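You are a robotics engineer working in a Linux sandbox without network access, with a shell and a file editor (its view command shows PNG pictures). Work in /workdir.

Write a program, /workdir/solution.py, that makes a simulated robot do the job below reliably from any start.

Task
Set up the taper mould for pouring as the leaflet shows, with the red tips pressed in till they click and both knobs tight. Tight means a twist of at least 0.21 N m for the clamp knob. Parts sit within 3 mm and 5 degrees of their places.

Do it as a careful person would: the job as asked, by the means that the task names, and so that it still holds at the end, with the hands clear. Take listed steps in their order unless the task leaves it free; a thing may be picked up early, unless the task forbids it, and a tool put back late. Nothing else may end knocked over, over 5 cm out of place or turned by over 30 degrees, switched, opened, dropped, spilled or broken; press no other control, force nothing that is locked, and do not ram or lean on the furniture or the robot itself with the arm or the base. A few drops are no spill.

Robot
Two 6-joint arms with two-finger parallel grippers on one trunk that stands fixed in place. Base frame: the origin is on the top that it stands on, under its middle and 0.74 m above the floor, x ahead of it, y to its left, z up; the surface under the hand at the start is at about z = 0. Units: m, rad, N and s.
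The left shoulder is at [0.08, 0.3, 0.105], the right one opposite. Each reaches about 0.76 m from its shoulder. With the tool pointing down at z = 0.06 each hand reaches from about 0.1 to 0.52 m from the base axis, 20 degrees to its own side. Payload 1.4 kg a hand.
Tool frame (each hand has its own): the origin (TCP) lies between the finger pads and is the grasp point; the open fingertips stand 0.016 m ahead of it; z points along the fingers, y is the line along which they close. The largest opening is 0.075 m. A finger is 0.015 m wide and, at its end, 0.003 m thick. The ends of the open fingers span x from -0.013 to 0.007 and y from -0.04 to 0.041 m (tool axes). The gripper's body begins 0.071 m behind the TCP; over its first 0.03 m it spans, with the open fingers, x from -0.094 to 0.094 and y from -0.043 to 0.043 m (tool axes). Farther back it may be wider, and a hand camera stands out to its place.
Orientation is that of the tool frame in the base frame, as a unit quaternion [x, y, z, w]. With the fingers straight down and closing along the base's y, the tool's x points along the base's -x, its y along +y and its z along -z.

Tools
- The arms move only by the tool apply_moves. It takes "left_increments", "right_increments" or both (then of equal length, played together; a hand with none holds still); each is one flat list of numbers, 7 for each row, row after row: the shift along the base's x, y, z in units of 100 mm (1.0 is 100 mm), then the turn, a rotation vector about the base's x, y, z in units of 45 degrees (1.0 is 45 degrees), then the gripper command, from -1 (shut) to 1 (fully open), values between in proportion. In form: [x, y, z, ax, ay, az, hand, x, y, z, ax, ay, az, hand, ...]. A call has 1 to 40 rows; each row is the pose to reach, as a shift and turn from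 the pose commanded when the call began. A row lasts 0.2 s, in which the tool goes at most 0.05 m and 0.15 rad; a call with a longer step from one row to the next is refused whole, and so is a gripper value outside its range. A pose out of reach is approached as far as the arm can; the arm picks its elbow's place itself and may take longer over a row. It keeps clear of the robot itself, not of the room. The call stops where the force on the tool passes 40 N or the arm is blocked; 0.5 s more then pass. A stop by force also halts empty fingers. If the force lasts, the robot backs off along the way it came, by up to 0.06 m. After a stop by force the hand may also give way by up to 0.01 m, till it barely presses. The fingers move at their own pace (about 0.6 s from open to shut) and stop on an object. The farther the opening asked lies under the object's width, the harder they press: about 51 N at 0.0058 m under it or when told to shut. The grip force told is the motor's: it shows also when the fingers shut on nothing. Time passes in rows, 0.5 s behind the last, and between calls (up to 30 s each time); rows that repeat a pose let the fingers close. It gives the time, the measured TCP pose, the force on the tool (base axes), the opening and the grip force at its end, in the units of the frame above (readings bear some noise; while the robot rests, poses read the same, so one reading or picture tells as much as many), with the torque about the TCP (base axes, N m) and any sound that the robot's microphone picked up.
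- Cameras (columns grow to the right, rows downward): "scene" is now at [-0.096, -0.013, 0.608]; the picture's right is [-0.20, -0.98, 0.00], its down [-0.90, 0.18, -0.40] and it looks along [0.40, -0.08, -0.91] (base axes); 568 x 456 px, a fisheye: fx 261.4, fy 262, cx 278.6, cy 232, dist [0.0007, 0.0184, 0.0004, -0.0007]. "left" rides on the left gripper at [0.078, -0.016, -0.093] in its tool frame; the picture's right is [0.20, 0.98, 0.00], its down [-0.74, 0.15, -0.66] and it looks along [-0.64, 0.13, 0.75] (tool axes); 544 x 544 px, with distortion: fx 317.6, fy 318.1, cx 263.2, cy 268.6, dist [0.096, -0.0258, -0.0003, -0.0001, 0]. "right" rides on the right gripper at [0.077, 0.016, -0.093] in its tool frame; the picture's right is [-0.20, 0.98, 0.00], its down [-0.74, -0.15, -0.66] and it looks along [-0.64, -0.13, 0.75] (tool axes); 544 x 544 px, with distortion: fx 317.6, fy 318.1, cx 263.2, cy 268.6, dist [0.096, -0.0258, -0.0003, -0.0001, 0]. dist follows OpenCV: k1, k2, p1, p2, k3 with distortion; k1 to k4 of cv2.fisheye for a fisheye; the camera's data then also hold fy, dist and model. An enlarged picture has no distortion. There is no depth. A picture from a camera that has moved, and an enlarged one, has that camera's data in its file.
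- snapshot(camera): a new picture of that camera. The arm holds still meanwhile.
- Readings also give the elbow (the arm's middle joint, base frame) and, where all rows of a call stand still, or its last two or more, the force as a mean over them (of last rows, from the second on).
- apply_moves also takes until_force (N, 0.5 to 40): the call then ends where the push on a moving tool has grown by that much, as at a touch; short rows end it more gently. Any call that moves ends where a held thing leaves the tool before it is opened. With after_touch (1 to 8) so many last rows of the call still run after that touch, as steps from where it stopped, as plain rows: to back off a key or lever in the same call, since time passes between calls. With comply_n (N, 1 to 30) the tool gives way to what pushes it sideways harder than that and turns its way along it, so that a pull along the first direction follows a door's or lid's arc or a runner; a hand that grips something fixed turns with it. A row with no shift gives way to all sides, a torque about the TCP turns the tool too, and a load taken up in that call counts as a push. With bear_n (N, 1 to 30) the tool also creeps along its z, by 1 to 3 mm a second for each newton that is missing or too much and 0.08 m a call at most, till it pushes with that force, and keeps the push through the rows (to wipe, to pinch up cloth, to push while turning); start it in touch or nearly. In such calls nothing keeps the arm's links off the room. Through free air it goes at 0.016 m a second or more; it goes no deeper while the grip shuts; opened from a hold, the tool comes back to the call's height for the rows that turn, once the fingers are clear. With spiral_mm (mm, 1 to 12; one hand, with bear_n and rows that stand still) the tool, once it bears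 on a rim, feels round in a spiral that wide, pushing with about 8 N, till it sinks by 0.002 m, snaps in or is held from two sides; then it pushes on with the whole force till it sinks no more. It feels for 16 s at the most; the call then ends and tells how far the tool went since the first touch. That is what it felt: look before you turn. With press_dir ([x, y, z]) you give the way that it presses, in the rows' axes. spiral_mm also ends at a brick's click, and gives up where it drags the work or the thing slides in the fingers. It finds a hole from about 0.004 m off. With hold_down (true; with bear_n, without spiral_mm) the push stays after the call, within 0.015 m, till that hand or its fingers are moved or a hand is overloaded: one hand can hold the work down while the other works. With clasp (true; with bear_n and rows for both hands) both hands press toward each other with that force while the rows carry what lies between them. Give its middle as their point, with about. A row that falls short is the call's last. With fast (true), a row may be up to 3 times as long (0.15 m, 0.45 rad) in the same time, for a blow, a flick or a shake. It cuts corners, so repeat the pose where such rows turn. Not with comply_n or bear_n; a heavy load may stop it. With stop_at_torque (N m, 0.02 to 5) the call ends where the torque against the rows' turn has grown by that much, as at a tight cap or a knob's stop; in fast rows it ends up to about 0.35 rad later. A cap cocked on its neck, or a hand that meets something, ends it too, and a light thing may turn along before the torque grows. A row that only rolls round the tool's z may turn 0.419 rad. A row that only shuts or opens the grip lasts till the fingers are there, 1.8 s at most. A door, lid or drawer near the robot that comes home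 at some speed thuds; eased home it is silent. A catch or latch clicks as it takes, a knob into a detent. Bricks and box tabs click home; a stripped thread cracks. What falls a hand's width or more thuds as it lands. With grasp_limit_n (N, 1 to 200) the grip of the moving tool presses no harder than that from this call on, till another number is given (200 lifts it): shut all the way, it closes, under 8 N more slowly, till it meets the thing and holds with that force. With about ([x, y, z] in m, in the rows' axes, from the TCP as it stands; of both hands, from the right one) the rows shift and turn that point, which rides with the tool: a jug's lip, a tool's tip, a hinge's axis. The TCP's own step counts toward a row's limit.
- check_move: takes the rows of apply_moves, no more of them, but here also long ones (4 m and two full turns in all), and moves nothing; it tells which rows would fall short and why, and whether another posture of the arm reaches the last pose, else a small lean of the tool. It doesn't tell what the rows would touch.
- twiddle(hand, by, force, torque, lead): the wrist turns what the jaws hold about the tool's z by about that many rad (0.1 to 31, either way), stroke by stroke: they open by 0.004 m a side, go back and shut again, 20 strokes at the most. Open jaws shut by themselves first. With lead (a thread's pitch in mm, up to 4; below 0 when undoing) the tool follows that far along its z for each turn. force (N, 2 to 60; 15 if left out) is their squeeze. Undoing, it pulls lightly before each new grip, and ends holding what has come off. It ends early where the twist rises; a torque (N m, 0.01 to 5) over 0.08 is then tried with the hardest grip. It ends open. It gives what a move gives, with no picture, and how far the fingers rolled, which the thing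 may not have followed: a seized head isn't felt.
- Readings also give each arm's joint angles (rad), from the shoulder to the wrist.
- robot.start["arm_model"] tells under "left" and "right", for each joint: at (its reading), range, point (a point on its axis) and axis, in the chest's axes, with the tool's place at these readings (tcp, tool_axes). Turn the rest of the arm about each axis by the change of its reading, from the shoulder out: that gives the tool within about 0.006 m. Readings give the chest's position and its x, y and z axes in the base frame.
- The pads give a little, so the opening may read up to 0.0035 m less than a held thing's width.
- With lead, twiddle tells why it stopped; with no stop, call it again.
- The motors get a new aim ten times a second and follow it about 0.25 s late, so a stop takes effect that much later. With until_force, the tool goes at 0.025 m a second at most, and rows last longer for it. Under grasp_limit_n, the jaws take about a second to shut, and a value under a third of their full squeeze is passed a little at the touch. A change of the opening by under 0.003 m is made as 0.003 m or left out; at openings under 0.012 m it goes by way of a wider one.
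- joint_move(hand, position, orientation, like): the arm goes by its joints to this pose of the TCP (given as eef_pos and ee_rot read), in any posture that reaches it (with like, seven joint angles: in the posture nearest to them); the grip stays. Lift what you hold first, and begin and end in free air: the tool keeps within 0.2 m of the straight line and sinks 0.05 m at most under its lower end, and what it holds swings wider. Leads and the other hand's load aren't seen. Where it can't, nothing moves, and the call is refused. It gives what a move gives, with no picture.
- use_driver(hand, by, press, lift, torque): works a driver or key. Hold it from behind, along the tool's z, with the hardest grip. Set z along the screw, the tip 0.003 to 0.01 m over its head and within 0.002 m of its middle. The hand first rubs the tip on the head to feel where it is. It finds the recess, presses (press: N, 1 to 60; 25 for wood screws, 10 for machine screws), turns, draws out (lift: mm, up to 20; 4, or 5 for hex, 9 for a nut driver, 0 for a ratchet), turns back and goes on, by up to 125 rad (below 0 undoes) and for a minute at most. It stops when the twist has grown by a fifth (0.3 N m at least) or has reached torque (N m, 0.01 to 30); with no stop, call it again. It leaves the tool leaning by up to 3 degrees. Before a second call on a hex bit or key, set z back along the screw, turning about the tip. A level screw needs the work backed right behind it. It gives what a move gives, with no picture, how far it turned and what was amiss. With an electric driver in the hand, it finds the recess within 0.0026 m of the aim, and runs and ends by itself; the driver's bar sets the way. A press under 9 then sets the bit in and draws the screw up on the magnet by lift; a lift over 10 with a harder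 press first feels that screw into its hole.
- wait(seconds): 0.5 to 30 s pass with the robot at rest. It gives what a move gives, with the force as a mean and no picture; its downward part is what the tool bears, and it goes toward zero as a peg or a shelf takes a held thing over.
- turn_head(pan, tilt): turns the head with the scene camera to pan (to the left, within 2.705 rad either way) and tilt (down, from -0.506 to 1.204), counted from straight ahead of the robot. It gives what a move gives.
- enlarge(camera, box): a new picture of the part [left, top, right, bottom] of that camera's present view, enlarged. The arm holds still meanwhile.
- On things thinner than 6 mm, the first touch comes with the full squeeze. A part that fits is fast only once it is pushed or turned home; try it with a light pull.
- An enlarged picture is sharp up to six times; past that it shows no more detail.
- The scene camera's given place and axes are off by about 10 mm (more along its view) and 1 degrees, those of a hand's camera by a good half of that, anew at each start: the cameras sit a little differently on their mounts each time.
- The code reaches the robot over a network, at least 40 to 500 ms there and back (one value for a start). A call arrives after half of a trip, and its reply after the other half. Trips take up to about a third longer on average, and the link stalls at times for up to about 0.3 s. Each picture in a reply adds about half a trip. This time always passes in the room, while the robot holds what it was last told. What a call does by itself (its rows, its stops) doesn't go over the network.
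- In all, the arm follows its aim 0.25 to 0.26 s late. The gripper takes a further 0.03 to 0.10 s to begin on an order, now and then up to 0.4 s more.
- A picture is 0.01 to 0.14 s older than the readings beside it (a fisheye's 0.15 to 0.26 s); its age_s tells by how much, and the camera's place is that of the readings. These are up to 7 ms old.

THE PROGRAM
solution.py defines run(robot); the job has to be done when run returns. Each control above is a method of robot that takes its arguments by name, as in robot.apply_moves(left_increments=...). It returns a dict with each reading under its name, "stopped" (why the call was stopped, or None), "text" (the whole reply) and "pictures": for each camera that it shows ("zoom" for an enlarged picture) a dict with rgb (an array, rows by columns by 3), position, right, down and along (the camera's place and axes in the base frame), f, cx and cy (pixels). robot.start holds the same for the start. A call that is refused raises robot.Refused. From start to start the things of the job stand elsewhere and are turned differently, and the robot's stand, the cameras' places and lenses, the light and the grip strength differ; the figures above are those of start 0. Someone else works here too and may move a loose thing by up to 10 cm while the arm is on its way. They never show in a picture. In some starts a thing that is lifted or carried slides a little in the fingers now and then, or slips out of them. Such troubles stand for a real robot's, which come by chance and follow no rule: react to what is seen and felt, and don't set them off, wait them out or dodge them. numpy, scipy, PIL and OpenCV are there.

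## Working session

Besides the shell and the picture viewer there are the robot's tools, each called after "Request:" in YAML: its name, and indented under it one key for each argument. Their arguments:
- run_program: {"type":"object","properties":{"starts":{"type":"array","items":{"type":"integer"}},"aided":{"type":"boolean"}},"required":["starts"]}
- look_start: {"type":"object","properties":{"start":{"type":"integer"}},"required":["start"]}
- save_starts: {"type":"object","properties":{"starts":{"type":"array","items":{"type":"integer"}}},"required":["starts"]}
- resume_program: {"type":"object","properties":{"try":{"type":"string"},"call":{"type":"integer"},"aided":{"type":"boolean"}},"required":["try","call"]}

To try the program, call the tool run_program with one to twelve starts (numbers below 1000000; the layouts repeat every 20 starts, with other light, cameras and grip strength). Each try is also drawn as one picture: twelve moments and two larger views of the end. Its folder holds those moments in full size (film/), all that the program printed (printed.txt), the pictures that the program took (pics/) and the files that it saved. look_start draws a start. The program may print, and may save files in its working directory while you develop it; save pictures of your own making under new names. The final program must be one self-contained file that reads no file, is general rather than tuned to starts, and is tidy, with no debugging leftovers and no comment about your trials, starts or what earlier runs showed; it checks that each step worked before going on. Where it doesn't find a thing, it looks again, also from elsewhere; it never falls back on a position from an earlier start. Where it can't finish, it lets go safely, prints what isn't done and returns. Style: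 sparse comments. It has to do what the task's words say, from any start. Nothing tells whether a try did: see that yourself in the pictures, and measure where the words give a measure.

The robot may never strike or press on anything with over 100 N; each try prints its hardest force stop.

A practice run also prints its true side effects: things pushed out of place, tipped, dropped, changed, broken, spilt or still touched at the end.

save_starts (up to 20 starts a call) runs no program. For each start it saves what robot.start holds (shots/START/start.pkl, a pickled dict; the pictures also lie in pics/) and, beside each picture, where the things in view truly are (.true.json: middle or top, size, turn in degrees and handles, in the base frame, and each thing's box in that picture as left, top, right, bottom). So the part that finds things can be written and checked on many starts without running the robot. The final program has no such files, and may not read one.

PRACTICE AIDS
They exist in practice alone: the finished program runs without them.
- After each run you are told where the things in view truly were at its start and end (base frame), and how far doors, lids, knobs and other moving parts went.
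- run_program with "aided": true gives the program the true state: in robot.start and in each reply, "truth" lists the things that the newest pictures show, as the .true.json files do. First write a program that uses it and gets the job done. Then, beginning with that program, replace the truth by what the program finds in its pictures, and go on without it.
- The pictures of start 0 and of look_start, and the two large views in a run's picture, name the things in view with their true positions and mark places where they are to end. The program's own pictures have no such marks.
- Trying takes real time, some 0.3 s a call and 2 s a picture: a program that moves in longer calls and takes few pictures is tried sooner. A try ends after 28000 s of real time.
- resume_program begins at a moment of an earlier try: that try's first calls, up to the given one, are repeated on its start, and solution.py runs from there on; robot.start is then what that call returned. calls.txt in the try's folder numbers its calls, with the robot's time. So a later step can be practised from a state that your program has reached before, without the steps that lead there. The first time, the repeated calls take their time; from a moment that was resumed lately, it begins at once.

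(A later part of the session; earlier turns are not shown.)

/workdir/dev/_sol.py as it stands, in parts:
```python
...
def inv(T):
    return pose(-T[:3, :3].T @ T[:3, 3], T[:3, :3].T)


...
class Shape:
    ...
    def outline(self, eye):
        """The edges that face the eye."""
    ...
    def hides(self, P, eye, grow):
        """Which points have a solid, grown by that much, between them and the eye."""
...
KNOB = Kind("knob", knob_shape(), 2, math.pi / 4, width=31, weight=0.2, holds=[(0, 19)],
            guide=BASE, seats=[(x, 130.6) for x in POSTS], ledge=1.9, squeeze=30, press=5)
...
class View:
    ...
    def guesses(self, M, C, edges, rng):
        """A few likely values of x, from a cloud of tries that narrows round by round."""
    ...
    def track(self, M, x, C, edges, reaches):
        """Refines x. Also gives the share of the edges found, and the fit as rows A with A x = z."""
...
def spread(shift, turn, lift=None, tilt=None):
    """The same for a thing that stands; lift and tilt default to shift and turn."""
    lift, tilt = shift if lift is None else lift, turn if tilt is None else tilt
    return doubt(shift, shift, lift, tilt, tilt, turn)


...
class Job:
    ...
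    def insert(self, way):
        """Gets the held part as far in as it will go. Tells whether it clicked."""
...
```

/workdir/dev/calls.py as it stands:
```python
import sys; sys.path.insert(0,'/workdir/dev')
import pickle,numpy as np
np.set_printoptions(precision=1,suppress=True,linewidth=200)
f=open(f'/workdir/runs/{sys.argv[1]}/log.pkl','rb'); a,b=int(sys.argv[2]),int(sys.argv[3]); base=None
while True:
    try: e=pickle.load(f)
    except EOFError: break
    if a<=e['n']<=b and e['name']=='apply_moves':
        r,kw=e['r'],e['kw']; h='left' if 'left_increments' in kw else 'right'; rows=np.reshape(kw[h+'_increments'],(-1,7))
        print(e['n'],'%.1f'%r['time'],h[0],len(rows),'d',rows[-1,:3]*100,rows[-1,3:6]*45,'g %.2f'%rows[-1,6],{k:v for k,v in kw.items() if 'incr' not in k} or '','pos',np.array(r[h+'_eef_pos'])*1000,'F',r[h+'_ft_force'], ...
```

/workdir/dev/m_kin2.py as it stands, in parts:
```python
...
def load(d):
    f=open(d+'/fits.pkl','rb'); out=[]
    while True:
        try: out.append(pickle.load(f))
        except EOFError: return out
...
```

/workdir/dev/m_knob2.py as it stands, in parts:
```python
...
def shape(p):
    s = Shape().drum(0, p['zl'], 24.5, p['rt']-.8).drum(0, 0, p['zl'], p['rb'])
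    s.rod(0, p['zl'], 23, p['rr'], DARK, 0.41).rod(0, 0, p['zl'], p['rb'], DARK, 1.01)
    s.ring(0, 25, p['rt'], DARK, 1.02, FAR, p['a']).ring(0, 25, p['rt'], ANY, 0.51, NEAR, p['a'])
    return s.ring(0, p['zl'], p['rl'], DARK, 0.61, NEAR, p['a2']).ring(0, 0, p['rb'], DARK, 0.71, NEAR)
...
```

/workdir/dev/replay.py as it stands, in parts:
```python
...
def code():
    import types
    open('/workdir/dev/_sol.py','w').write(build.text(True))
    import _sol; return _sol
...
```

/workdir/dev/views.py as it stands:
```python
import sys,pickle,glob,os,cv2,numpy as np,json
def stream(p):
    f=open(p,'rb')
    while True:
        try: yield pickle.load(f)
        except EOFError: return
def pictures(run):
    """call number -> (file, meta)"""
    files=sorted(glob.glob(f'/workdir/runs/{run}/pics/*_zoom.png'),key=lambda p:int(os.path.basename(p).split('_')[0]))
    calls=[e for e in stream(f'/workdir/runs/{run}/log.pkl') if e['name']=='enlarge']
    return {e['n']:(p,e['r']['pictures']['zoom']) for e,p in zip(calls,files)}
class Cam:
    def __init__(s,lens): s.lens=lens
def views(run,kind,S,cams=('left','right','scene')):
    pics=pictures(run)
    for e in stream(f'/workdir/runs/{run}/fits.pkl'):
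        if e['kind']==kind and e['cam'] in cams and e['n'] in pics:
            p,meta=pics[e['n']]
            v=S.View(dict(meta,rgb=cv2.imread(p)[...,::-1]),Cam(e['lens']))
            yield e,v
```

```bash
cd /workdir && sed -n 160,172p runs/033_start46/notes.txt | cut -c1-200; sed -n 268,277p runs/033_start46/notes.txt | cut -c1-200; python3 dev/calls.py 033_start46 161 168 | cut -c1-250; python3 - <<'E'
import sys; sys.path.insert(0,'dev')
from views import stream
for e in stream('runs/033_start46/log.pkl'):
    if e['n'] in (166,304,383,462): print(e['n'],e['r']['text'][:1500],'\n')
E
sed -n 640,690p runs/033_start46/notes.txt | cut -c1-200
```

```text
[154 198s] barred left [ 1.48 -0.52  2.52  1.11  1.91  1.48] [0.31]
[155 198s] barred left [ 1.48 -0.58  2.55  1.05  1.89  1.2 ] [0.33]
[156 198s] barred left [ 1.46 -0.63  2.58  0.99  1.84  0.91] [0.33]
[157 198s] barred left [ 1.22 -0.48  2.5   1.16  1.21 -1.66] [0.23]
[157 198s] travel left tries 0 cost 17 rows 17 hit 0.0
[159 210s] barred right [1.41 0.78 1.08 1.29 1.55 1.67] [0.3]
[163 210s] ==== PLAN tip right cost 7.6 lean 30 -0.04
[163 210s] travel right tries 0 cost 19 rows 19 hit 0.0
[165 217s]   see#67 right tip n=58 shown=1.00 share=0.77 chi=4 [-2.2  0.7  1.5] [0.2 0.3 0.1]
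[165 217s]     tip [ 89.1 162.1  12. ] yaw 0.0 tilt 0.0 sd [0.5 0.5 0.1] true [ 84. 166.  12.] -43.0 0
[166 218s] STOPPED right 
[167 219s] !!!! TROUBLE the hand is stopped short of the tip
[167 219s] travel right tries 0 cost 24 rows 21 hit 0.0
[270 291s] barred left [ 0.92 -0.06  2.35  1.15  1.35  0.62] [0.07]
[271 291s] barred left [ 0.82 -0.14  2.42  1.12  1.31  0.79] [0.15]
[279 291s] barred left [ 0.93 -0.29  2.46  1.09  1.42  0.92] [0.2]
[301 291s] ==== RELAY tip right 6.055203303808125 [0.2  0.12] 0.0
[301 291s] travel right tries 0 cost 19 rows 19 hit 0.0
[303 315s]   see#109 right tip n=58 shown=1.00 share=0.89 chi=3 [-0.4 -0.5  0.4] [0.1 0.1 0. ]
[303 315s]     tip [ 89.3 161.9  12. ] yaw 0.0 tilt 0.0 sd [0.5 0.4 0.1] true [ 84. 166.  12.] -43.0 0
[304 318s] STOPPED right 
[305 318s] !!!! TROUBLE the hand is stopped short of the tip
[305 318s] travel right tries 0 cost 25 rows 21 hit 0.0
164 216.7 r 23 d [-227.7  443.8 -509.5] [-76.6  54.3  86.2] g 0.25  pos [ 68.9 157.   70.6] F [-0.5, 0.4, 1.6] M [0.05, -0.01, -0.02] gap 46.9 0.1 
166 218.4 r 7 d [ -0.4  24.5 -23.3] [ 1.5 -0.1 -1.9] g 0.25  pos [ 68.7 166.3  50. ] F [0.3, -3.6, -1.5] M [-0.04, 0.04, -0.03] gap 46.9 0.0 
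168 224.4 r 22 d [ 225.1 -456.2  521.1] [ 75.4 -53.3 -85.9] g 0.25  pos [ 293.3 -286.9  572.3] F [-0.2, -0.6, 1.4] M [-0.02, 0.08, 0.0] gap 46.9 0.1 
166 time: 218.4
left_eef_pos: [0.3023, 0.3118, 0.5445]
left_ee_rot: [0.005, 0.577, 0.039, 0.816]
left_ft_force: [0.1, -0.9, 1.6]
left_moment: [0.03, 0.02, 0.08]
left_finger_gap: 0.0393
left_grip_force: 0.0
left_joint angles: [-0.037, -0.71, 0.0, 1.604, 0.335, 1.573, -0.056]
left_elbow: [-0.0921, 0.294, 0.3051]
right_eef_pos: [0.0687, 0.1663, 0.05]
right_ee_rot: [0.767, -0.571, -0.244, -0.163]
right_ft_force: [0.3, -3.6, -1.5]
right_moment: [-0.04, 0.04, -0.03]
right_finger_gap: 0.0469
right_grip_force: 0.0
right_joint angles: [1.499, 0.442, 0.0, 1.644, 0.503, 1.344, -0.297]
right_elbow: [0.0702, -0.1668, 0.3441]
right hand out of reach, approached as far as the arm can: row 5 (row 5: the arm would meet the robot's body; short by 0.003 m and 0.0 rad)
right joints allow a turn about the tool's z of: [0.349, 0.0]
chest position: [0.0, -0.0001, 0.1049]
chest axes: [[1.0, 0.0, 0.0], [0.0, 1.0, 0.0], [0.0, 0.0, 1.0]]
head pan, tilt: [0.0, 1.101] 

304 time: 317.7
left_eef_pos: [0.3019, 0.3118, 0.5473]
left_ee_rot: [0.005, 0.577, 0.037, 0.816]
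left_ft_force: [-1.0, 0.4, 0.0]
left_moment: [-0.02, 0.03, 0.01]
left_finger_gap: 0.039
left_grip_force: 0.1
left_joint angles: [-0.044, -0.702, 0.0, 1.587, 0.346, 1.564, -0.052]
left_elbow: [-0.0899, 0.293, 0.3071]
right_eef_pos: [0.0696, 0.1645, 0.044]
right_ee_rot: [0.727, -0.542, -0.346, -0.24]
right_ft_force: [-0.4, -1.6, 0.0]
right_moment: [-0.03, -0.03, 0.02]
right_finger_gap: 0.0471
right_grip_force: 0.1
right_joint angles: [1.457, 0.304, 0.0, 2.011, 0.007, 1.241, -0.26]
right_elbow: [0.0709, -0.2019, 0.3571]
right hand out of reach, approached as far as the arm can: row 8 (row 8: the arm would meet the robot's body; short by 0.007 m and 0.0 rad)
right joints allow a turn about the tool's z of: [0.349, 0.0]
chest position: [0.0, -0.0001, 0.1049]
chest axes: [[1.0, 0.0, 0.0], [0.0, 1.0, 0.0], [0.0, 0.0, 1.0]]
head pan, tilt: [0.0, 1.101] 

383 time: 349.4
left_eef_pos: [0.3018, 0.3117, 0.5474]
left_ee_rot: [0.005, 0.577, 0.037, 0.816]
left_ft_force: [0.5, -0.3, -0.7]
left_moment: [0.02, 0.01, 0.02]
left_finger_gap: 0.039
left_grip_force: 0.2
left_joint angles: [-0.044, -0.702, 0.0, 1.587, 0.346, 1.564, -0.051]
left_elbow: [-0.0899, 0.293, 0.3071]
right_eef_pos: [0.0743, 0.1604, 0.0476]
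right_ee_rot: [0.794, -0.441, -0.369, -0.197]
right_ft_force: [-0.5, -1.2, -0.4]
right_moment: [0.03, -0.02, -0.01]
right_finger_gap: 0.0471
right_grip_force: 0.0
right_joint angles: [1.393, 0.344, 0.0, 1.911, 0.178, 1.025, -0.529]
right_elbow: [0.0791, -0.193, 0.3542]
right hand out of reach, approached as far as the arm can: row 6 (row 6: the arm would meet the robot's body; short by 0.007 m and 0.0 rad)
right joints allow a turn about the tool's z of: [0.873, 0.0]
chest position: [0.0, -0.0001, 0.1049]
chest axes: [[1.0, 0.0, 0.0], [0.0, 1.0, 0.0], [0.0, 0.0, 1.0]]
head pan, tilt: [0.0, 1.101] 

462 time: 381.6
left_eef_pos: [0.3017, 0.3116, 0.5476]
left_ee_rot: [0.005, 0.577, 0.036, 0.816]
left_ft_force: [0.9, -0.5, 0.0]
left_moment: [0.01, 0.02, 0.01]
left_finger_gap: 0.039
left_grip_force: 0.0
left_joint angles: [-0.045, -0.702, 0.0, 1.587, 0.346, 1.562, -0.049]
left_elbow: [-0.0899, 0.293, 0.3071]
right_eef_pos: [0.0691, 0.1651, 0.0455]
right_ee_rot: [0.749, -0.558, -0.295, -0.202]
right_ft_force: [1.2, -2.9, 0.4]
right_moment: [-0.04, 0.01, 0.03]
right_finger_gap: 0.0471
right_grip_force: 0.0
right_joint angles: [1.48, 0.36, 0.0, 1.843, 0.251, 1.295, -0.283]
right_elbow: [0.0701, -0.187, 0.352]
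right hand out of reach, approached as far as the arm can: row 7 (row 7: the arm would meet the robot's body; short by 0.007 m and 0.0 rad)
right joints allow a turn about the tool's z of: [0.349, 0.0]
chest position: [0.0, -0.0001, 0.1049]
chest axes: [[1.0, 0.0, 0.0], [0.0, 1.0, 0.0], [0.0, 0.0, 1.0]]
head pan, tilt: [0.0, 1.101] 

[749 689s]   see#263 right base n=106 shown=0.27 share=0.78 chi=2 [ 0.1 -0.2 -0.2] [-0.1  0.1  0.1]
[749 689s]   see#264 right brace n=73 shown=0.24 share=0.73 chi=4 [ 0.1 -0.  -0. ] [-0.1 -0.   0.1]
[749 689s]   see#265 right tube n=66 shown=0.85 share=0.71 chi=0 [ 0.  0. -0.] [ 0.1 -0.   0. ]
[750 689s]   see#266 right brace n=73 shown=0.24 share=0.67 chi=4 [ 0.1  0.  -0.1] [-0.1 -0.   0.1]
[750 689s]   see#267 right tube n=65 shown=0.83 share=0.69 chi=0 [ 0.  0. -0.] [0. 0. 0.]
[751 689s]   see#268 scene base n=559 shown=0.98 share=0.81 chi=1 [ 0.1 -0.  -0. ] [ 0.  0. -0.]
[751 689s]   see#269 scene brace n=353 shown=0.79 share=0.88 chi=2 [ 0.1 -0.   0. ] [ 0.  0. -0.]
[751 689s]   see#270 scene tube n=52 shown=0.60 share=0.90 chi=4 [ 0.2 -0.6 -0.3] [ 0. -0.  0.]
[751 689s] hover [-0.2 -1.4 67.4] [ 0.1 -0.2 -0.4] F [-0.4, 0.6, 0.2] Mz 0.0 gap 23.0  true [0.299, -0.131, 0.139] [0.089, 0.189] 0
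[752 692s]   land [ 0.  -0.6 55.8] [-0.2  0.1  0.1] F [1.5, 0.6, 2.7] Mz -0.03 gap 23.0  true [0.298, -0.132, 0.127] [0.077, 0.178] 0
[753 693s]   lower 0 [ 0.8 -1.3 55.3] [-0.7  0.2  0.1] F [-1.0, -1.1, 2.1] Mz 0.06 gap 23.0  true [0.298, -0.133, 0.127] [0.077, 0.178] 1
[754 694s]   lower 5 [ 0.2  0.3 54.4] [-0.4  0.2 -0.1] F [-0.5, -1.6, 7.3] Mz 0.05 gap 23.0  true [0.298, -0.133, 0.127] [0.077, 0.177] 1
[755 696s]   lower 8 [ 0.3  1.6 49.8] [ 0.5 -0.2 -0.2] F [0.8, -1.9, 9.1] Mz 0.04 gap 23.0  true [0.298, -0.133, 0.123] [0.073, 0.173] 0
[756 698s]   lower 7 [ 0.3  1.2 44.8] [-0.1  0.3 -0.1] F [1.7, -0.5, 9.8] Mz -0.03 gap 23.0  true [0.297, -0.133, 0.118] [0.068, 0.168] 1
[757 699s]   lower 9 [ 0.   1.5 36.3] [ 0.2  0.2 -0. ] F [-0.2, -1.1, 9.9] Mz 0.03 gap 23.0  true [0.298, -0.133, 0.11] [0.06, 0.16] 0
[758 701s]   lower 8 [ 0.3  1.4 23. ] [0.4 0.  0.1] F [-0.8, -0.8, 8.2] Mz -0.01 gap 23.0  true [0.298, -0.133, 0.096] [0.046, 0.146] 0
[759 703s]   lower 8 [-0.1  1.8  6.9] [ 0.3 -0.2 -0.1] F [0.2, -0.5, 8.7] Mz -0.02 gap 23.0  true [0.298, -0.133, 0.08] [0.03, 0.13] 0
[760 705s]   lower 7 [ 0.2  0.9 -1.2] [ 0.2 -0.1 -0.2] F [1.0, -1.8, 11.7] Mz 0.02 gap 23.0  true [0.298, -0.133, 0.072] [0.022, 0.122] 0
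[761 706s]   lower 9 [ 0.   1.1 -1.6] [ 0.2 -0.1 -0.2] F [-1.1, -1.5, 12.9] Mz -0.05 gap 23.0  true [0.298, -0.133, 0.072] [0.022, 0.122] 0
[762 708s]   lower 11 [-0.2  1.2 -2.1] [ 0.1 -0.1 -0.2] F [0.0, -0.8, 15.9] Mz -0.02 gap 23.0  true [0.298, -0.132, 0.072] [0.022, 0.122] 0
[764 709s]   see#271 right base n=107 shown=0.38 share=0.81 chi=3 [-0.1  0.1  0. ] [ 0.2  0.  -0. ]
[764 709s]   see#272 right brace n=53 shown=0.27 share=0.80 chi=1 [-0.1 -0.2  0. ] [ 0.  0. -0.]
[764 709s]   see#273 right tube n=19 shown=0.24 share=0.61 chi=1 [-0.   0.2  0.1] [0.1 0.1 0. ]
[765 709s]   see#274 right brace n=48 shown=0.24 share=0.83 chi=1 [-0. -0.  0.] [-0.  0.  0.]
[765 709s]   see#275 right tube n=18 shown=0.23 share=0.54 chi=1 [-0.   0.1 -0. ] [0.1 0.1 0. ]
[766 709s]   see#276 scene base n=514 shown=0.90 share=0.81 chi=1 [-0.  0. -0.] [0. 0. 0.]
[766 709s]   see#277 scene brace n=335 shown=0.75 share=0.87 chi=1 [0. 0. 0.] [ 0. -0. -0.]
[766 709s]   see#278 scene tube n=16 shown=0.19 share=1.00 chi=1 [-0.2  0.5  0. ] [ 0.2  0.  -0. ]
[766 709s] down [ 0.2 -0.7  0.4] [-0.2  0.1 -0.1] F [0.6, 1.0, 1.2] Mz 0.0 gap 23.0  true [0.298, -0.132, 0.072] [0.022, 0.122] 0
[768 712s]   see#279 right tube n=27 shown=0.31 share=0.80 chi=4 [-0.4 -0.3  3.5] [0.4 0.7 0. ]
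[768 712s] released [-0.1 -0.8  3.6] [ 0.3  0.8 -0.1] F [-2.1, 1.1, -1.3] Mz -0.03 gap 31.9  true [0.298, -0.132, 0.072] [0.022, 0.122] 0
[768 712s] !!!! TROUBLE the tube is not right down
[768 712s] travel right tries 0 cost 18 rows 17 hit 0.0
[770 716s]   see#280 scene base n=593 shown=1.00 share=0.78 chi=1 [ 0. -0.  0.] [ 0.  0. -0.]
[772 716s]   see#281 scene pin block n=305 shown=1.00 share=1.00 chi=1 [-0.  0. -0.] [ 0.  0. -0.]
[774 716s]   see#282 scene trough n=327 shown=1.00 share=0.98 chi=4 [-0.1  0.1 -0.1] [-0.  0.  0.]
[775 716s]   see#283 scene knob n=91 shown=1.00 share=0.79 chi=1 [-0. -0.  0.] [-0. -0. -0.]
[776 716s]   see#284 scene knob n=105 shown=1.00 share=0.81 chi=0 [ 0.  0. -0.] [ 0. -0. -0.]
[777 716s]   see#285 scene bridge n=122 shown=0.88 share=0.91 chi=3 [ 0.1 -0.1  0. ] [ 0. -0. -0.]
[777 716s] ==== PLAN tube right cost 2.4 lean 30 -0.08
[777 716s] travel right tries 0 cost 16 rows 15 hit 0.0
[779 722s]   see#286 right brace n=208 shown=0.55 share=0.52 chi=2 [0.3 0.8 0.4] [ 0.  -0.   0.1]
[779 722s]   see#287 right tube n=53 shown=0.62 share=0.72 chi=26 [-0.4  2.5 -1.4] [-1.4 -0.8  0. ]
[779 722s]     tube [ 291.5 -146.3   74. ] yaw 148.1 tilt 1.0 sd [0.6 0.9 0.4] true [ 298. -132.   72.] -30.0 0
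[781 724s]   see#288 right tube n=54 shown=0.63 share=0.47 chi=6 [ 0.2  0.4 -1.2] [ 0.2 -0.  -0. ]
[781 724s] at grip [-0.87  0.21  0.  ]
[782 726s] shut 22.4 52.9
[784 727s]   see#289 right tube n=42 shown=0.49 share=0.66 chi=4 [ 0.1 -0.1 -0.8] [1.  0.3 0. ]
[784 727s] in hand [ 0.41 -0.09 -1.56] [-0.05 -1.18  0.14] gap 22.4 true [0.298, -0.132, 0.072] [0.022, 0.122] 0
[785 727s]   see#290 right base n=218 shown=0.44 share=0.51 chi=4 [ 0.5 -0.7  0.7] [-0.2 -0.   0. ]
[785 727s]   see#291 right brace n=122 shown=0.33 share=0.46 chi=1 [ 0.  -0.   0.1] [-0.  0. -0.]
```

```bash
cd /workdir/dev && cat replay.py | head -60; cat > x.py <<'E'
import replay,numpy as np,cv2
from views import *
S=replay.code()
rng=np.random.default_rng(0)
for e,v in views('033_start50','knob',S):
    if e['k'] in (273,274,254,255):
        M=e['M']; C=S.linalg.block_diag(S.spread(10,14,10,5),1e-4)**2
        edges=S.KNOB.shape.outline(S.inv(M)[:3,3]); edges=edges[~S.KNOB.shape.hides(edges['point'],S.inv(M)[:3,3],-0.0006)]
        fits=[v.track(M,x,C,edges,(5,3,2,2)) for x in v.guesses(M,C,edges,rng)]
        print(e['k'],'cam in part',(S.inv(M)[:3,3]*1e3).round(1),'q',e['q'].round(2))
        for f in fits: print('  ',(f[0][:3]*1e3).round(1),np.degrees(f[0][3:6]).round(1),round(f[1],2))
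E
python3 x.py; grep -n "calibrated" ../runs/033_start50/notes.txt; grep "PLAN\|RELAY" ../runs/033_start50/notes.txt
```

```text
"""replay.py RUN: feeds a recorded run's replies to the present code (valid while the calls are the same)"""
import sys,os,glob,shutil; sys.path.insert(0,'/workdir/dev')
import rec,build,cv2
class End(BaseException): pass
class Replay:
    replay=True
    class Refused(Exception): pass
    def __init__(s,run): s.log=rec.load(run); s.k=0; s.start=s.get()
    def get(s):
        r=dict(s.log[s.k]['r']); r['pictures']={c:dict(p,rgb=cv2.imread(p['file'])[...,::-1].copy()) for c,p in r['pictures'].items() if os.path.exists(p.get('file',''))}; s.k+=1; return r
    def __getattr__(s,name):
        def g(**kw):
            if s.k>=len(s.log) or s.log[s.k]['name']!=name: raise End(f'call {s.k}: {name}')
            return s.get()
        return g
def code():
    import types
    open('/workdir/dev/_sol.py','w').write(build.text(True))
    import _sol; return _sol
if __name__=='__main__':
    S=code(); shutil.rmtree('/workdir/rp',ignore_errors=True); os.makedirs('/workdir/rp'); S.DEV['dir']='/workdir/rp'
    for a in sys.argv[2:]: exec(a,S.__dict__)
    try: S.run(Replay(sys.argv[1]))
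    except End as e: print('replay ended at',e)
254 cam in part [130.2 -39.1  95.7] q [ 1.32 -0.48  2.46  1.05  2.05  1.46]
   [ 1.1 -0.3  0.3] [-2.  -1.2  3. ] 0.31
   [1.8 1.2 1.5] [ 0.2  0.1 -0.4] 0.54
   [1.1 1.1 1. ] [-0.4  0.2  0. ] 0.5
   [1.7 0.8 1.5] [-0.5  0.7  2.1] 0.53
255 cam in part [115.3 -31.7  64.5] q [ 1.22 -0.44  2.57  0.85  2.05  1.36]
   [-0.1  0.1 -0.1] [ 0.2 -0.7 -1.5] 0.46
   [-15.   13.   -0.3] [ -5.4 -14.6  -0.8] 0.32
   [-15.1  12.3  -0.2] [ -6.2 -14.2   4. ] 0.48
   [-14.2  12.    0.6] [ -4.6 -12.8   2.2] 0.41
273 cam in part [-138.1  -26.6   90.9] q [ 1.59 -0.42  2.45  0.91  2.06  0.99]
   [-1.1 -0.6  0.4] [-1.1  0.6 -0.2] 0.39
   [12.8  6.4 -6.4] [0.8 1.1 0.5] 0.89
   [12.8  6.4 -6.4] [0.8 1.1 0.5] 0.89
   [12.8  6.4 -6.4] [0.8 1.1 0.5] 0.89
274 cam in part [-122.   -19.5   61.8] q [ 1.51 -0.34  2.53  0.71  2.04  0.91]
   [ 1.   0.2 -0.3] [ 0.1 -0.9  2.6] 0.29
   [ 5.4 -3.3  0.5] [ -3.5 -11.1   3.8] 0.39
   [ 3.2 -1.4  0.9] [  3.6 -10.6   3. ] 0.43
   [ 9.4  0.3 -1.3] [  4.  -12.5  -3.7] 0.42
59:[45 61s] calibrated left [ 0.02  0.08 -0.1   2.48  1.18 -2.27] [ 77.21 -14.69 -92.31]
80:[64 84s] calibrated right [ 0.41 -1.07 -0.06 -3.32 -3.46 -0.8 ] [ 81.09  27.75 -89.97]
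[64 84s] ==== PLAN tip left cost 3.6 lean 10 -0.08
[89 122s] ==== PLAN tip left cost 4.8 lean 20 -0.04
[114 153s] ==== PLAN tip left cost 3.4 lean 10 0.0
[136 182s] ==== PLAN tip left cost 3.4 lean 10 0.04
[161 217s] ==== PLAN tip left cost 4.9 lean 10 0.08
[302 254s] ==== RELAY knob left 7.758108314667043 [0.16 0.16] 0.0
[320 309s] ==== PLAN brace left cost 2.7 lean 30 0.0
[350 350s] ==== PLAN tube left cost 2.6 lean 20 0.08
[386 401s] ==== PLAN tube left cost 4.3 lean 20 0.04
[418 446s] ==== PLAN tube left cost 3.3 lean 20 0.0
[451 494s] ==== PLAN tube left cost 2.5 lean 20 -0.04
[484 542s] ==== PLAN tube left cost 1.8 lean 20 -0.08
[521 591s] ==== PLAN trough left cost 4.6 lean 20 0.0
[548 629s] ==== PLAN knob left cost 2.4 lean 30 -0.148
[605 810s] ==== PLAN knob right cost 2.4 lean 30 0.148
[886 1088s] ==== PLAN knob left cost 4.3 lean 20 0.148
[905 1109s] ==== PLAN knob right cost 2.8 lean 30 0.148
[922 1124s] ==== PLAN knob left cost 5.8 lean 20 0.148
```

```bash
cd /workdir && ls runs/033_start50/ | grep -v "^see\|^cp"; cat runs/033_start50/printed.txt | tail -30; ls shots | head -30; python3 - <<'E'
import json,glob
for f in glob.glob('/workdir/shots/10/pics/*scene*.true.json'):
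    d=json.load(open(f)); d=d['things'] if isinstance(d,dict) else d
    for t in d: print(t['name'],t.get('centre'))
E
```

```text
calls.txt
film
film.png
fits.pkl
log.pkl
notes.txt
pics
printed.txt
res.pkl
solution.py
Looking again: the knob is not gripped
Looking again: no knob is found
Looking again: no knob is found
Looking again: the knob is not where it was
Looking again: the knob is not where it was
Looking again: the knob is not where it was
Stopped: too many troubles
Not done: 2 x knob, 1 x bridge, 5 x pin still to be fitted.
0
1
10
11
12
13
14
15
16
17
18
19
2
3
4
5
6
7
8
9
mould base [0.256, 0.258, 0.068]
mould tube [0.278, 0.673, 0.06]
wick pin [0.192, 0.02, 0.085]
mould tube [0.278, 0.625, 0.06]
wick pin [0.195, -0.025, 0.085]
mould tube [0.278, 0.577, 0.06]
wick pin [0.198, -0.07, 0.085]
mould tube [0.278, 0.529, 0.06]
wick pin [0.201, -0.114, 0.085]
mould tube [0.278, 0.481, 0.06]
wick pin [0.204, -0.159, 0.085]
tube brace [0.375, 0.071, 0.017]
pouring trough [0.381, 0.444, 0.014]
wick bridge [-0.026, 0.352, 0.006]
mould tip [0.178, 0.544, 0.012]
mould tip [0.113, 0.722, 0.012]
```

```bash
cd /workdir && sed -n 40,82p runs/033_start50/notes.txt | cut -c1-200; grep -h "calibrated" runs/033_start*/notes.txt runs/032_start*/notes.txt
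```

```text
[25 10s]     pin [183.5  23.5  85. ] yaw 93.3 tilt 0.0 sd [3.6 4.5 0.2] true [192.  20.  85.] -86.0 1
[25 10s] travel left tries 0 cost 17 rows 17 hit 0.0
[27 27s]   see#14 scene base n=144 shown=0.35 share=0.94 chi=2 [-0.1 -0.   0.1] [-0.   0.  -0.1]
[28 27s]   see#15 left base n=339 shown=0.82 share=0.85 chi=3 [16.3 -5.9 -5.2] [ 0.5 -3.5  2.2]
[28 27s] travel left tries 0 cost 19 rows 17 hit 0.0
[30 32s]   see#16 scene base n=308 shown=0.75 share=0.99 chi=1 [0.  0.1 0. ] [-0.  0.  0.]
[31 32s]   see#17 left base n=320 shown=0.82 share=0.93 chi=1 [ 8.  -0.8  2.1] [-0.2 -1.   0.2]
[31 32s] travel left tries 0 cost 37 rows 36 hit 0.0
[34 42s]   see#18 scene base n=375 shown=0.91 share=0.98 chi=0 [0. 0. 0.] [-0.  0.  0.]
[35 42s]   see#19 left base n=367 shown=0.89 share=0.96 chi=2 [-0.2 -1.2 -0.2] [-0.4 -0.6 -0.2]
[35 42s] travel left tries 0 cost 30 rows 29 hit 0.0
[38 50s]   see#20 scene base n=221 shown=0.54 share=0.98 chi=1 [ 0.   0.2 -0.3] [-0.  0. -0.]
[39 50s]   see#21 left base n=263 shown=0.64 share=0.92 chi=8 [0.  1.7 0.2] [ 0.1 -0.1  0.4]
[39 50s] travel left tries 0 cost 25 rows 23 hit 0.0
[41 57s]   see#22 scene base n=391 shown=0.95 share=0.97 chi=0 [ 0.   0.  -0.1] [-0.  0. -0.]
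[42 57s]   see#23 left base n=291 shown=0.70 share=0.92 chi=8 [ 1.9  0.5 -0.8] [-0.2 -0.6  0. ]
[42 57s] travel left tries 0 cost 14 rows 14 hit 0.0
[44 61s]   see#24 scene base n=259 shown=0.63 share=0.95 chi=0 [ 0.   0.1 -0.1] [-0.  0.  0.]
[45 61s]   see#25 left base n=261 shown=0.64 share=0.88 chi=4 [-0.5 -1.1 -0. ] [-0.2  0.2 -0.1]
[45 61s] calibrated left [ 0.02  0.08 -0.1   2.48  1.18 -2.27] [ 77.21 -14.69 -92.31]
[45 61s]     base [247.6 260.5  69.1] yaw -84.5 tilt 0.1 sd [1.6 1.  0.1] true [256. 258.  68.] -84.0 0
[45 61s] travel left tries 0 cost 16 rows 16 hit 0.0
[46 66s] travel right tries 0 cost 19 rows 19 hit 0.0
[48 71s]   see#26 scene base n=412 shown=1.00 share=0.96 chi=0 [ 0.   0.  -0.1] [ 0. -0. -0.]
[49 71s]   see#27 right base n=382 shown=0.94 share=0.72 chi=8 [ 16.5  15.2 -22.6] [-2.1 -4.3 -2.1]
[49 71s] travel right tries 0 cost 13 rows 13 hit 0.0
[51 75s]   see#28 scene base n=151 shown=0.37 share=0.93 chi=1 [-0.   0.  -0.1] [-0.  0. -0.]
[52 75s]   see#29 right base n=331 shown=0.80 share=0.80 chi=16 [8.4 7.2 7.4] [ 2.3 -0.8 -0.2]
[52 75s] travel right tries 0 cost 13 rows 13 hit 0.0
[54 80s]   see#30 scene base n=412 shown=1.00 share=0.96 chi=0 [ 0.  0. -0.] [ 0. -0. -0.]
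[55 80s]   see#31 right base n=400 shown=1.00 share=0.71 chi=5 [-0.2  2.3  1. ] [ 0.1 -0.1 -0.2]
[55 80s] travel right tries 0 cost 0 rows 0 hit 0.0
[57 81s]   see#32 scene base n=412 shown=1.00 share=0.97 chi=0 [ 0.  0. -0.] [ 0. -0. -0.]
[58 81s]   see#33 right base n=401 shown=1.00 share=0.72 chi=5 [ 1.  -0.1 -0.4] [-0.1 -0.2  0. ]
[58 81s] travel right tries 0 cost 0 rows 0 hit 0.0
[60 83s]   see#34 scene base n=412 shown=1.00 share=0.97 chi=0 [ 0.  0. -0.] [ 0. -0. -0.]
[61 83s]   see#35 right base n=400 shown=1.00 share=0.66 chi=9 [-0.6 -0.5  1. ] [-0.   0.   0.1]
[61 83s] travel right tries 0 cost 0 rows 0 hit 0.0
[63 84s]   see#36 scene base n=412 shown=1.00 share=0.96 chi=0 [ 0.  0. -0.] [ 0. -0. -0.]
[64 84s]   see#37 right base n=399 shown=1.00 share=0.69 chi=8 [ 0.6 -0.7 -0.7] [-0.1 -0.2  0.1]
[64 84s] calibrated right [ 0.41 -1.07 -0.06 -3.32 -3.46 -0.8 ] [ 81.09  27.75 -89.97]
[64 84s]     base [248.1 262.4  69.1] yaw -83.9 tilt 0.1 sd [1.4 0.9 0.1] true [256. 258.  68.] -84.0 0
[64 84s] walls 636.0000000000007 864.0000000000015 -353.99999999999955
[43 69s] calibrated left [-1.95 -0.32  1.03  0.13 -2.95  0.23] [ 77.33 -15.82 -96.33]
[63 118s] calibrated right [ 0.22 -0.39 -0.05 -1.46 -0.61 -0.84] [ 69.91  14.68 -91.41]
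[45 65s] calibrated left [-2.15  0.22  0.63  1.36 -2.64 -0.49] [ 79.96  -8.51 -94.46]
[65 107s] calibrated right [-0.15  0.5  -0.11  0.19 -1.77 -5.33] [ 86.36  20.08 -94.86]
[45 70s] calibrated left [-2.28 -0.    0.85  0.63 -0.68  1.36] [ 72.74  -9.51 -92.62]
[65 113s] calibrated right [ 2.33  1.08 -0.34 -4.13  0.36 -2.29] [ 75.04  15.59 -92.87]
[45 56s] calibrated left [-0.9   0.22  0.81  3.98 -1.62 -2.09] [ 79.68 -14.59 -95.79]
[64 80s] calibrated right [ 1.67  0.41  0.36  0.09  0.35 -1.87] [ 79.26  13.18 -78.71]
[44 61s] calibrated left [-0.53  0.62  0.01  2.    2.09 -0.6 ] [ 71.46 -11.22 -82.45]
[66 106s] calibrated right [ 2.51 -0.92  0.23 -5.58 -0.27  2.34] [  77.76   18.69 -101.5 ]
[78 103s] calibrated left [ 1.22 -0.24  0.13 -2.51  1.16  1.86] [ 81.03 -12.15 -98.13]
[98 138s] calibrated right [-1.96  0.46  0.62  2.18  1.11 -1.11] [ 79.92  20.2  -87.64]
[43 52s] calibrated left [-0.55  0.2   1.53  2.99  1.38  1.51] [ 68.02 -11.52 -87.57]
[63 93s] calibrated right [ 1.    0.06  1.07 -1.18 -1.32  2.98] [ 68.25  18.95 -88.63]
[44 63s] calibrated left [ 0.77  0.11  0.62 -0.66 -1.2   2.98] [ 80.85 -17.46 -93.8 ]
[63 100s] calibrated right [ 1.37 -0.03  0.09 -2.73  1.62 -0.07] [  82.15   15.6  -107.26]
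[45 61s] calibrated left [ 0.02  0.08 -0.1   2.48  1.18 -2.27] [ 77.21 -14.69 -92.31]
[64 84s] calibrated right [ 0.41 -1.07 -0.06 -3.32 -3.46 -0.8 ] [ 81.09  27.75 -89.97]
[44 58s] calibrated left [ 0.16  0.52  0.1  -2.21  0.77  2.84] [ 77.24 -17.27 -93.88]
[64 98s] calibrated right [-2.14  0.05  0.69  0.84 -1.08  1.73] [  85.37   19.   -104.2 ]
[66 78s] calibrated left [-1.9  -0.49  1.29  1.38 -0.82 -3.51] [ 78.81 -16.07 -97.08]
[90 129s] calibrated right [ 2.98  0.26 -0.33 -3.38  1.48 -0.22] [ 71.71  13.42 -92.74]
[57 70s] calibrated left [-0.04  0.43  0.81  0.56 -1.21 -0.78] [ 73.37 -14.71 -92.9 ]
[77 111s] calibrated right [-2.66 -0.22  2.02  5.28 -1.62  0.14] [ 69.17  14.84 -89.18]
[43 53s] calibrated left [ 0.41 -0.11  0.78  0.47 -2.75  1.  ] [ 71.96 -14.84 -86.03]
[63 100s] calibrated right [ 0.06 -0.74  0.45 -1.66 -0.6  -0.9 ] [  83.15   18.21 -101.73]
[46 50s] calibrated left [ 0.33 -0.44  0.25 -2.92  1.81 -0.61] [ 68.93 -17.81 -79.87]
[66 83s] calibrated right [ 0.16  1.85 -1.23 -0.36  1.52 -1.38] [ 84.04  20.36 -91.74]
[44 58s] calibrated left [ 0.55  0.22  0.7   1.55  1.31 -1.49] [ 82.21 -16.37 -99.96]
[63 80s] calibrated right [ 0.57 -1.39  1.1  -4.35 -3.31 -1.32] [  84.81   27.77 -102.23]
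[45 54s] calibrated left [ 2.17  0.64 -0.18 -2.18  0.63  3.23] [ 72.1  -14.22 -90.  ]
[64 88s] calibrated right [-2.16 -0.37  1.55  0.44 -1.07  0.9 ] [  75.22   16.91 -100.45]
[65 70s] calibrated left [ 0.22 -0.37  1.26  1.4  -0.76 -3.26] [ 71.28 -16.45 -92.48]
[87 113s] calibrated right [ 3.02  0.14  0.34 -3.88  1.44  0.55] [ 68.67  22.3  -90.22]
[59 87s] calibrated left [-0.88  0.11  0.67  0.89 -1.73  0.68] [  78.52  -17.41 -102.87]
[80 135s] calibrated right [-0.07 -0.32  0.48  0.94  0.17  2.82] [ 70.83  11.6  -92.01]
[69 67s] calibrated left [-1.66  0.16  1.23  0.11 -1.21 -0.52] [ 82.77 -15.72 -91.24]
[92 108s] calibrated right [-2.85 -0.55  1.52  5.63 -1.12 -1.03] [ 86.99  19.83 -91.91]
[71 76s] calibrated left [ 1.14  0.56 -0.75 -0.78  0.54 -3.24] [ 77.06 -13.47 -91.57]
[94 106s] calibrated right [-0.72  0.01  0.05  0.52  0.27 -0.54] [ 75.3   16.15 -92.29]
```

```bash
cd /workdir; sed -n 560,580p runs/033_start51/notes.txt | cut -c1-200
```

```text
[474 647s] travel left tries 0 cost 17 rows 17 hit 0.0
[476 654s]   see#262 left trough n=207 shown=0.70 share=0.92 chi=1 [-0.6  0.2 -0.1] [0.1 0.  0.1]
[476 654s]     trough [440.8 179.6  14. ] yaw 90.9 tilt 0.1 sd [0.6 0.4 0.1] true [435. 192.  14.] -88.0 0
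[478 657s]   see#263 left trough n=200 shown=0.71 share=0.89 chi=1 [-0.1 -0.2  0.1] [0.  0.  0.1]
[478 657s] at grip [ 2.3  -1.99  1.66]
[480 660s]   see#264 left trough n=198 shown=0.70 share=0.91 chi=1 [-0.1  0.3 -0.2] [ 0.  0. -0.]
[480 660s] at grip [ 1.5  -0.85  0.61]
[481 662s] shut 51.8 43.6
[483 663s]   see#265 left trough n=196 shown=0.69 share=0.91 chi=1 [ 0.1 -0.4  0.1] [-0.1  0.1 -0.2]
[483 663s] in hand [ 1.56 -0.32  1.38] [ 0.08  0.11 -0.17] gap 51.8 true [0.431, 0.192, 0.021] [0.006, 0.036] 1
[483 663s] travel left tries 0 cost 11 rows 9 hit 0.0
[484 666s] STOPPED left ['stopped in row 4 (left hand): the held thing left the tool; the commanded pose is now the measured one']
[484 666s] !!!! TROUBLE the arm was stopped
[484 666s] LOST trough [0.41 0.09 0.11] [([0.428, 0.189, 0.014], 0)]
[486 670s] travel left tries 0 cost 16 rows 16 hit 0.0
[488 674s]   see#266 scene base n=577 shown=1.00 share=0.84 chi=1 [-0.  0.  0.] [-0. -0. -0.]
[490 674s]   see#267 scene pin block n=285 shown=1.00 share=0.96 chi=8 [ 0.   0.1 -0.1] [ 0.2  0.  -0. ]
[492 674s]   see#268 scene knob n=96 shown=1.00 share=0.80 chi=1 [-0. -0. -0.] [-0. -0. -0.]
[493 674s]   see#269 scene knob n=103 shown=1.00 share=0.83 chi=0 [-0. -0. -0.] [ 0. -0.  0.]
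[494 674s]   see#270 scene bridge n=138 shown=1.00 share=0.91 chi=3 [-0.9  1.8 -0. ] [ 0.   0.  -0.3]
[503 674s]   see#271 scene trough n=337 shown=1.00 share=0.99 chi=7 [-2.5  6.9 -0.1] [-0.3  0.1 -1.4]
```

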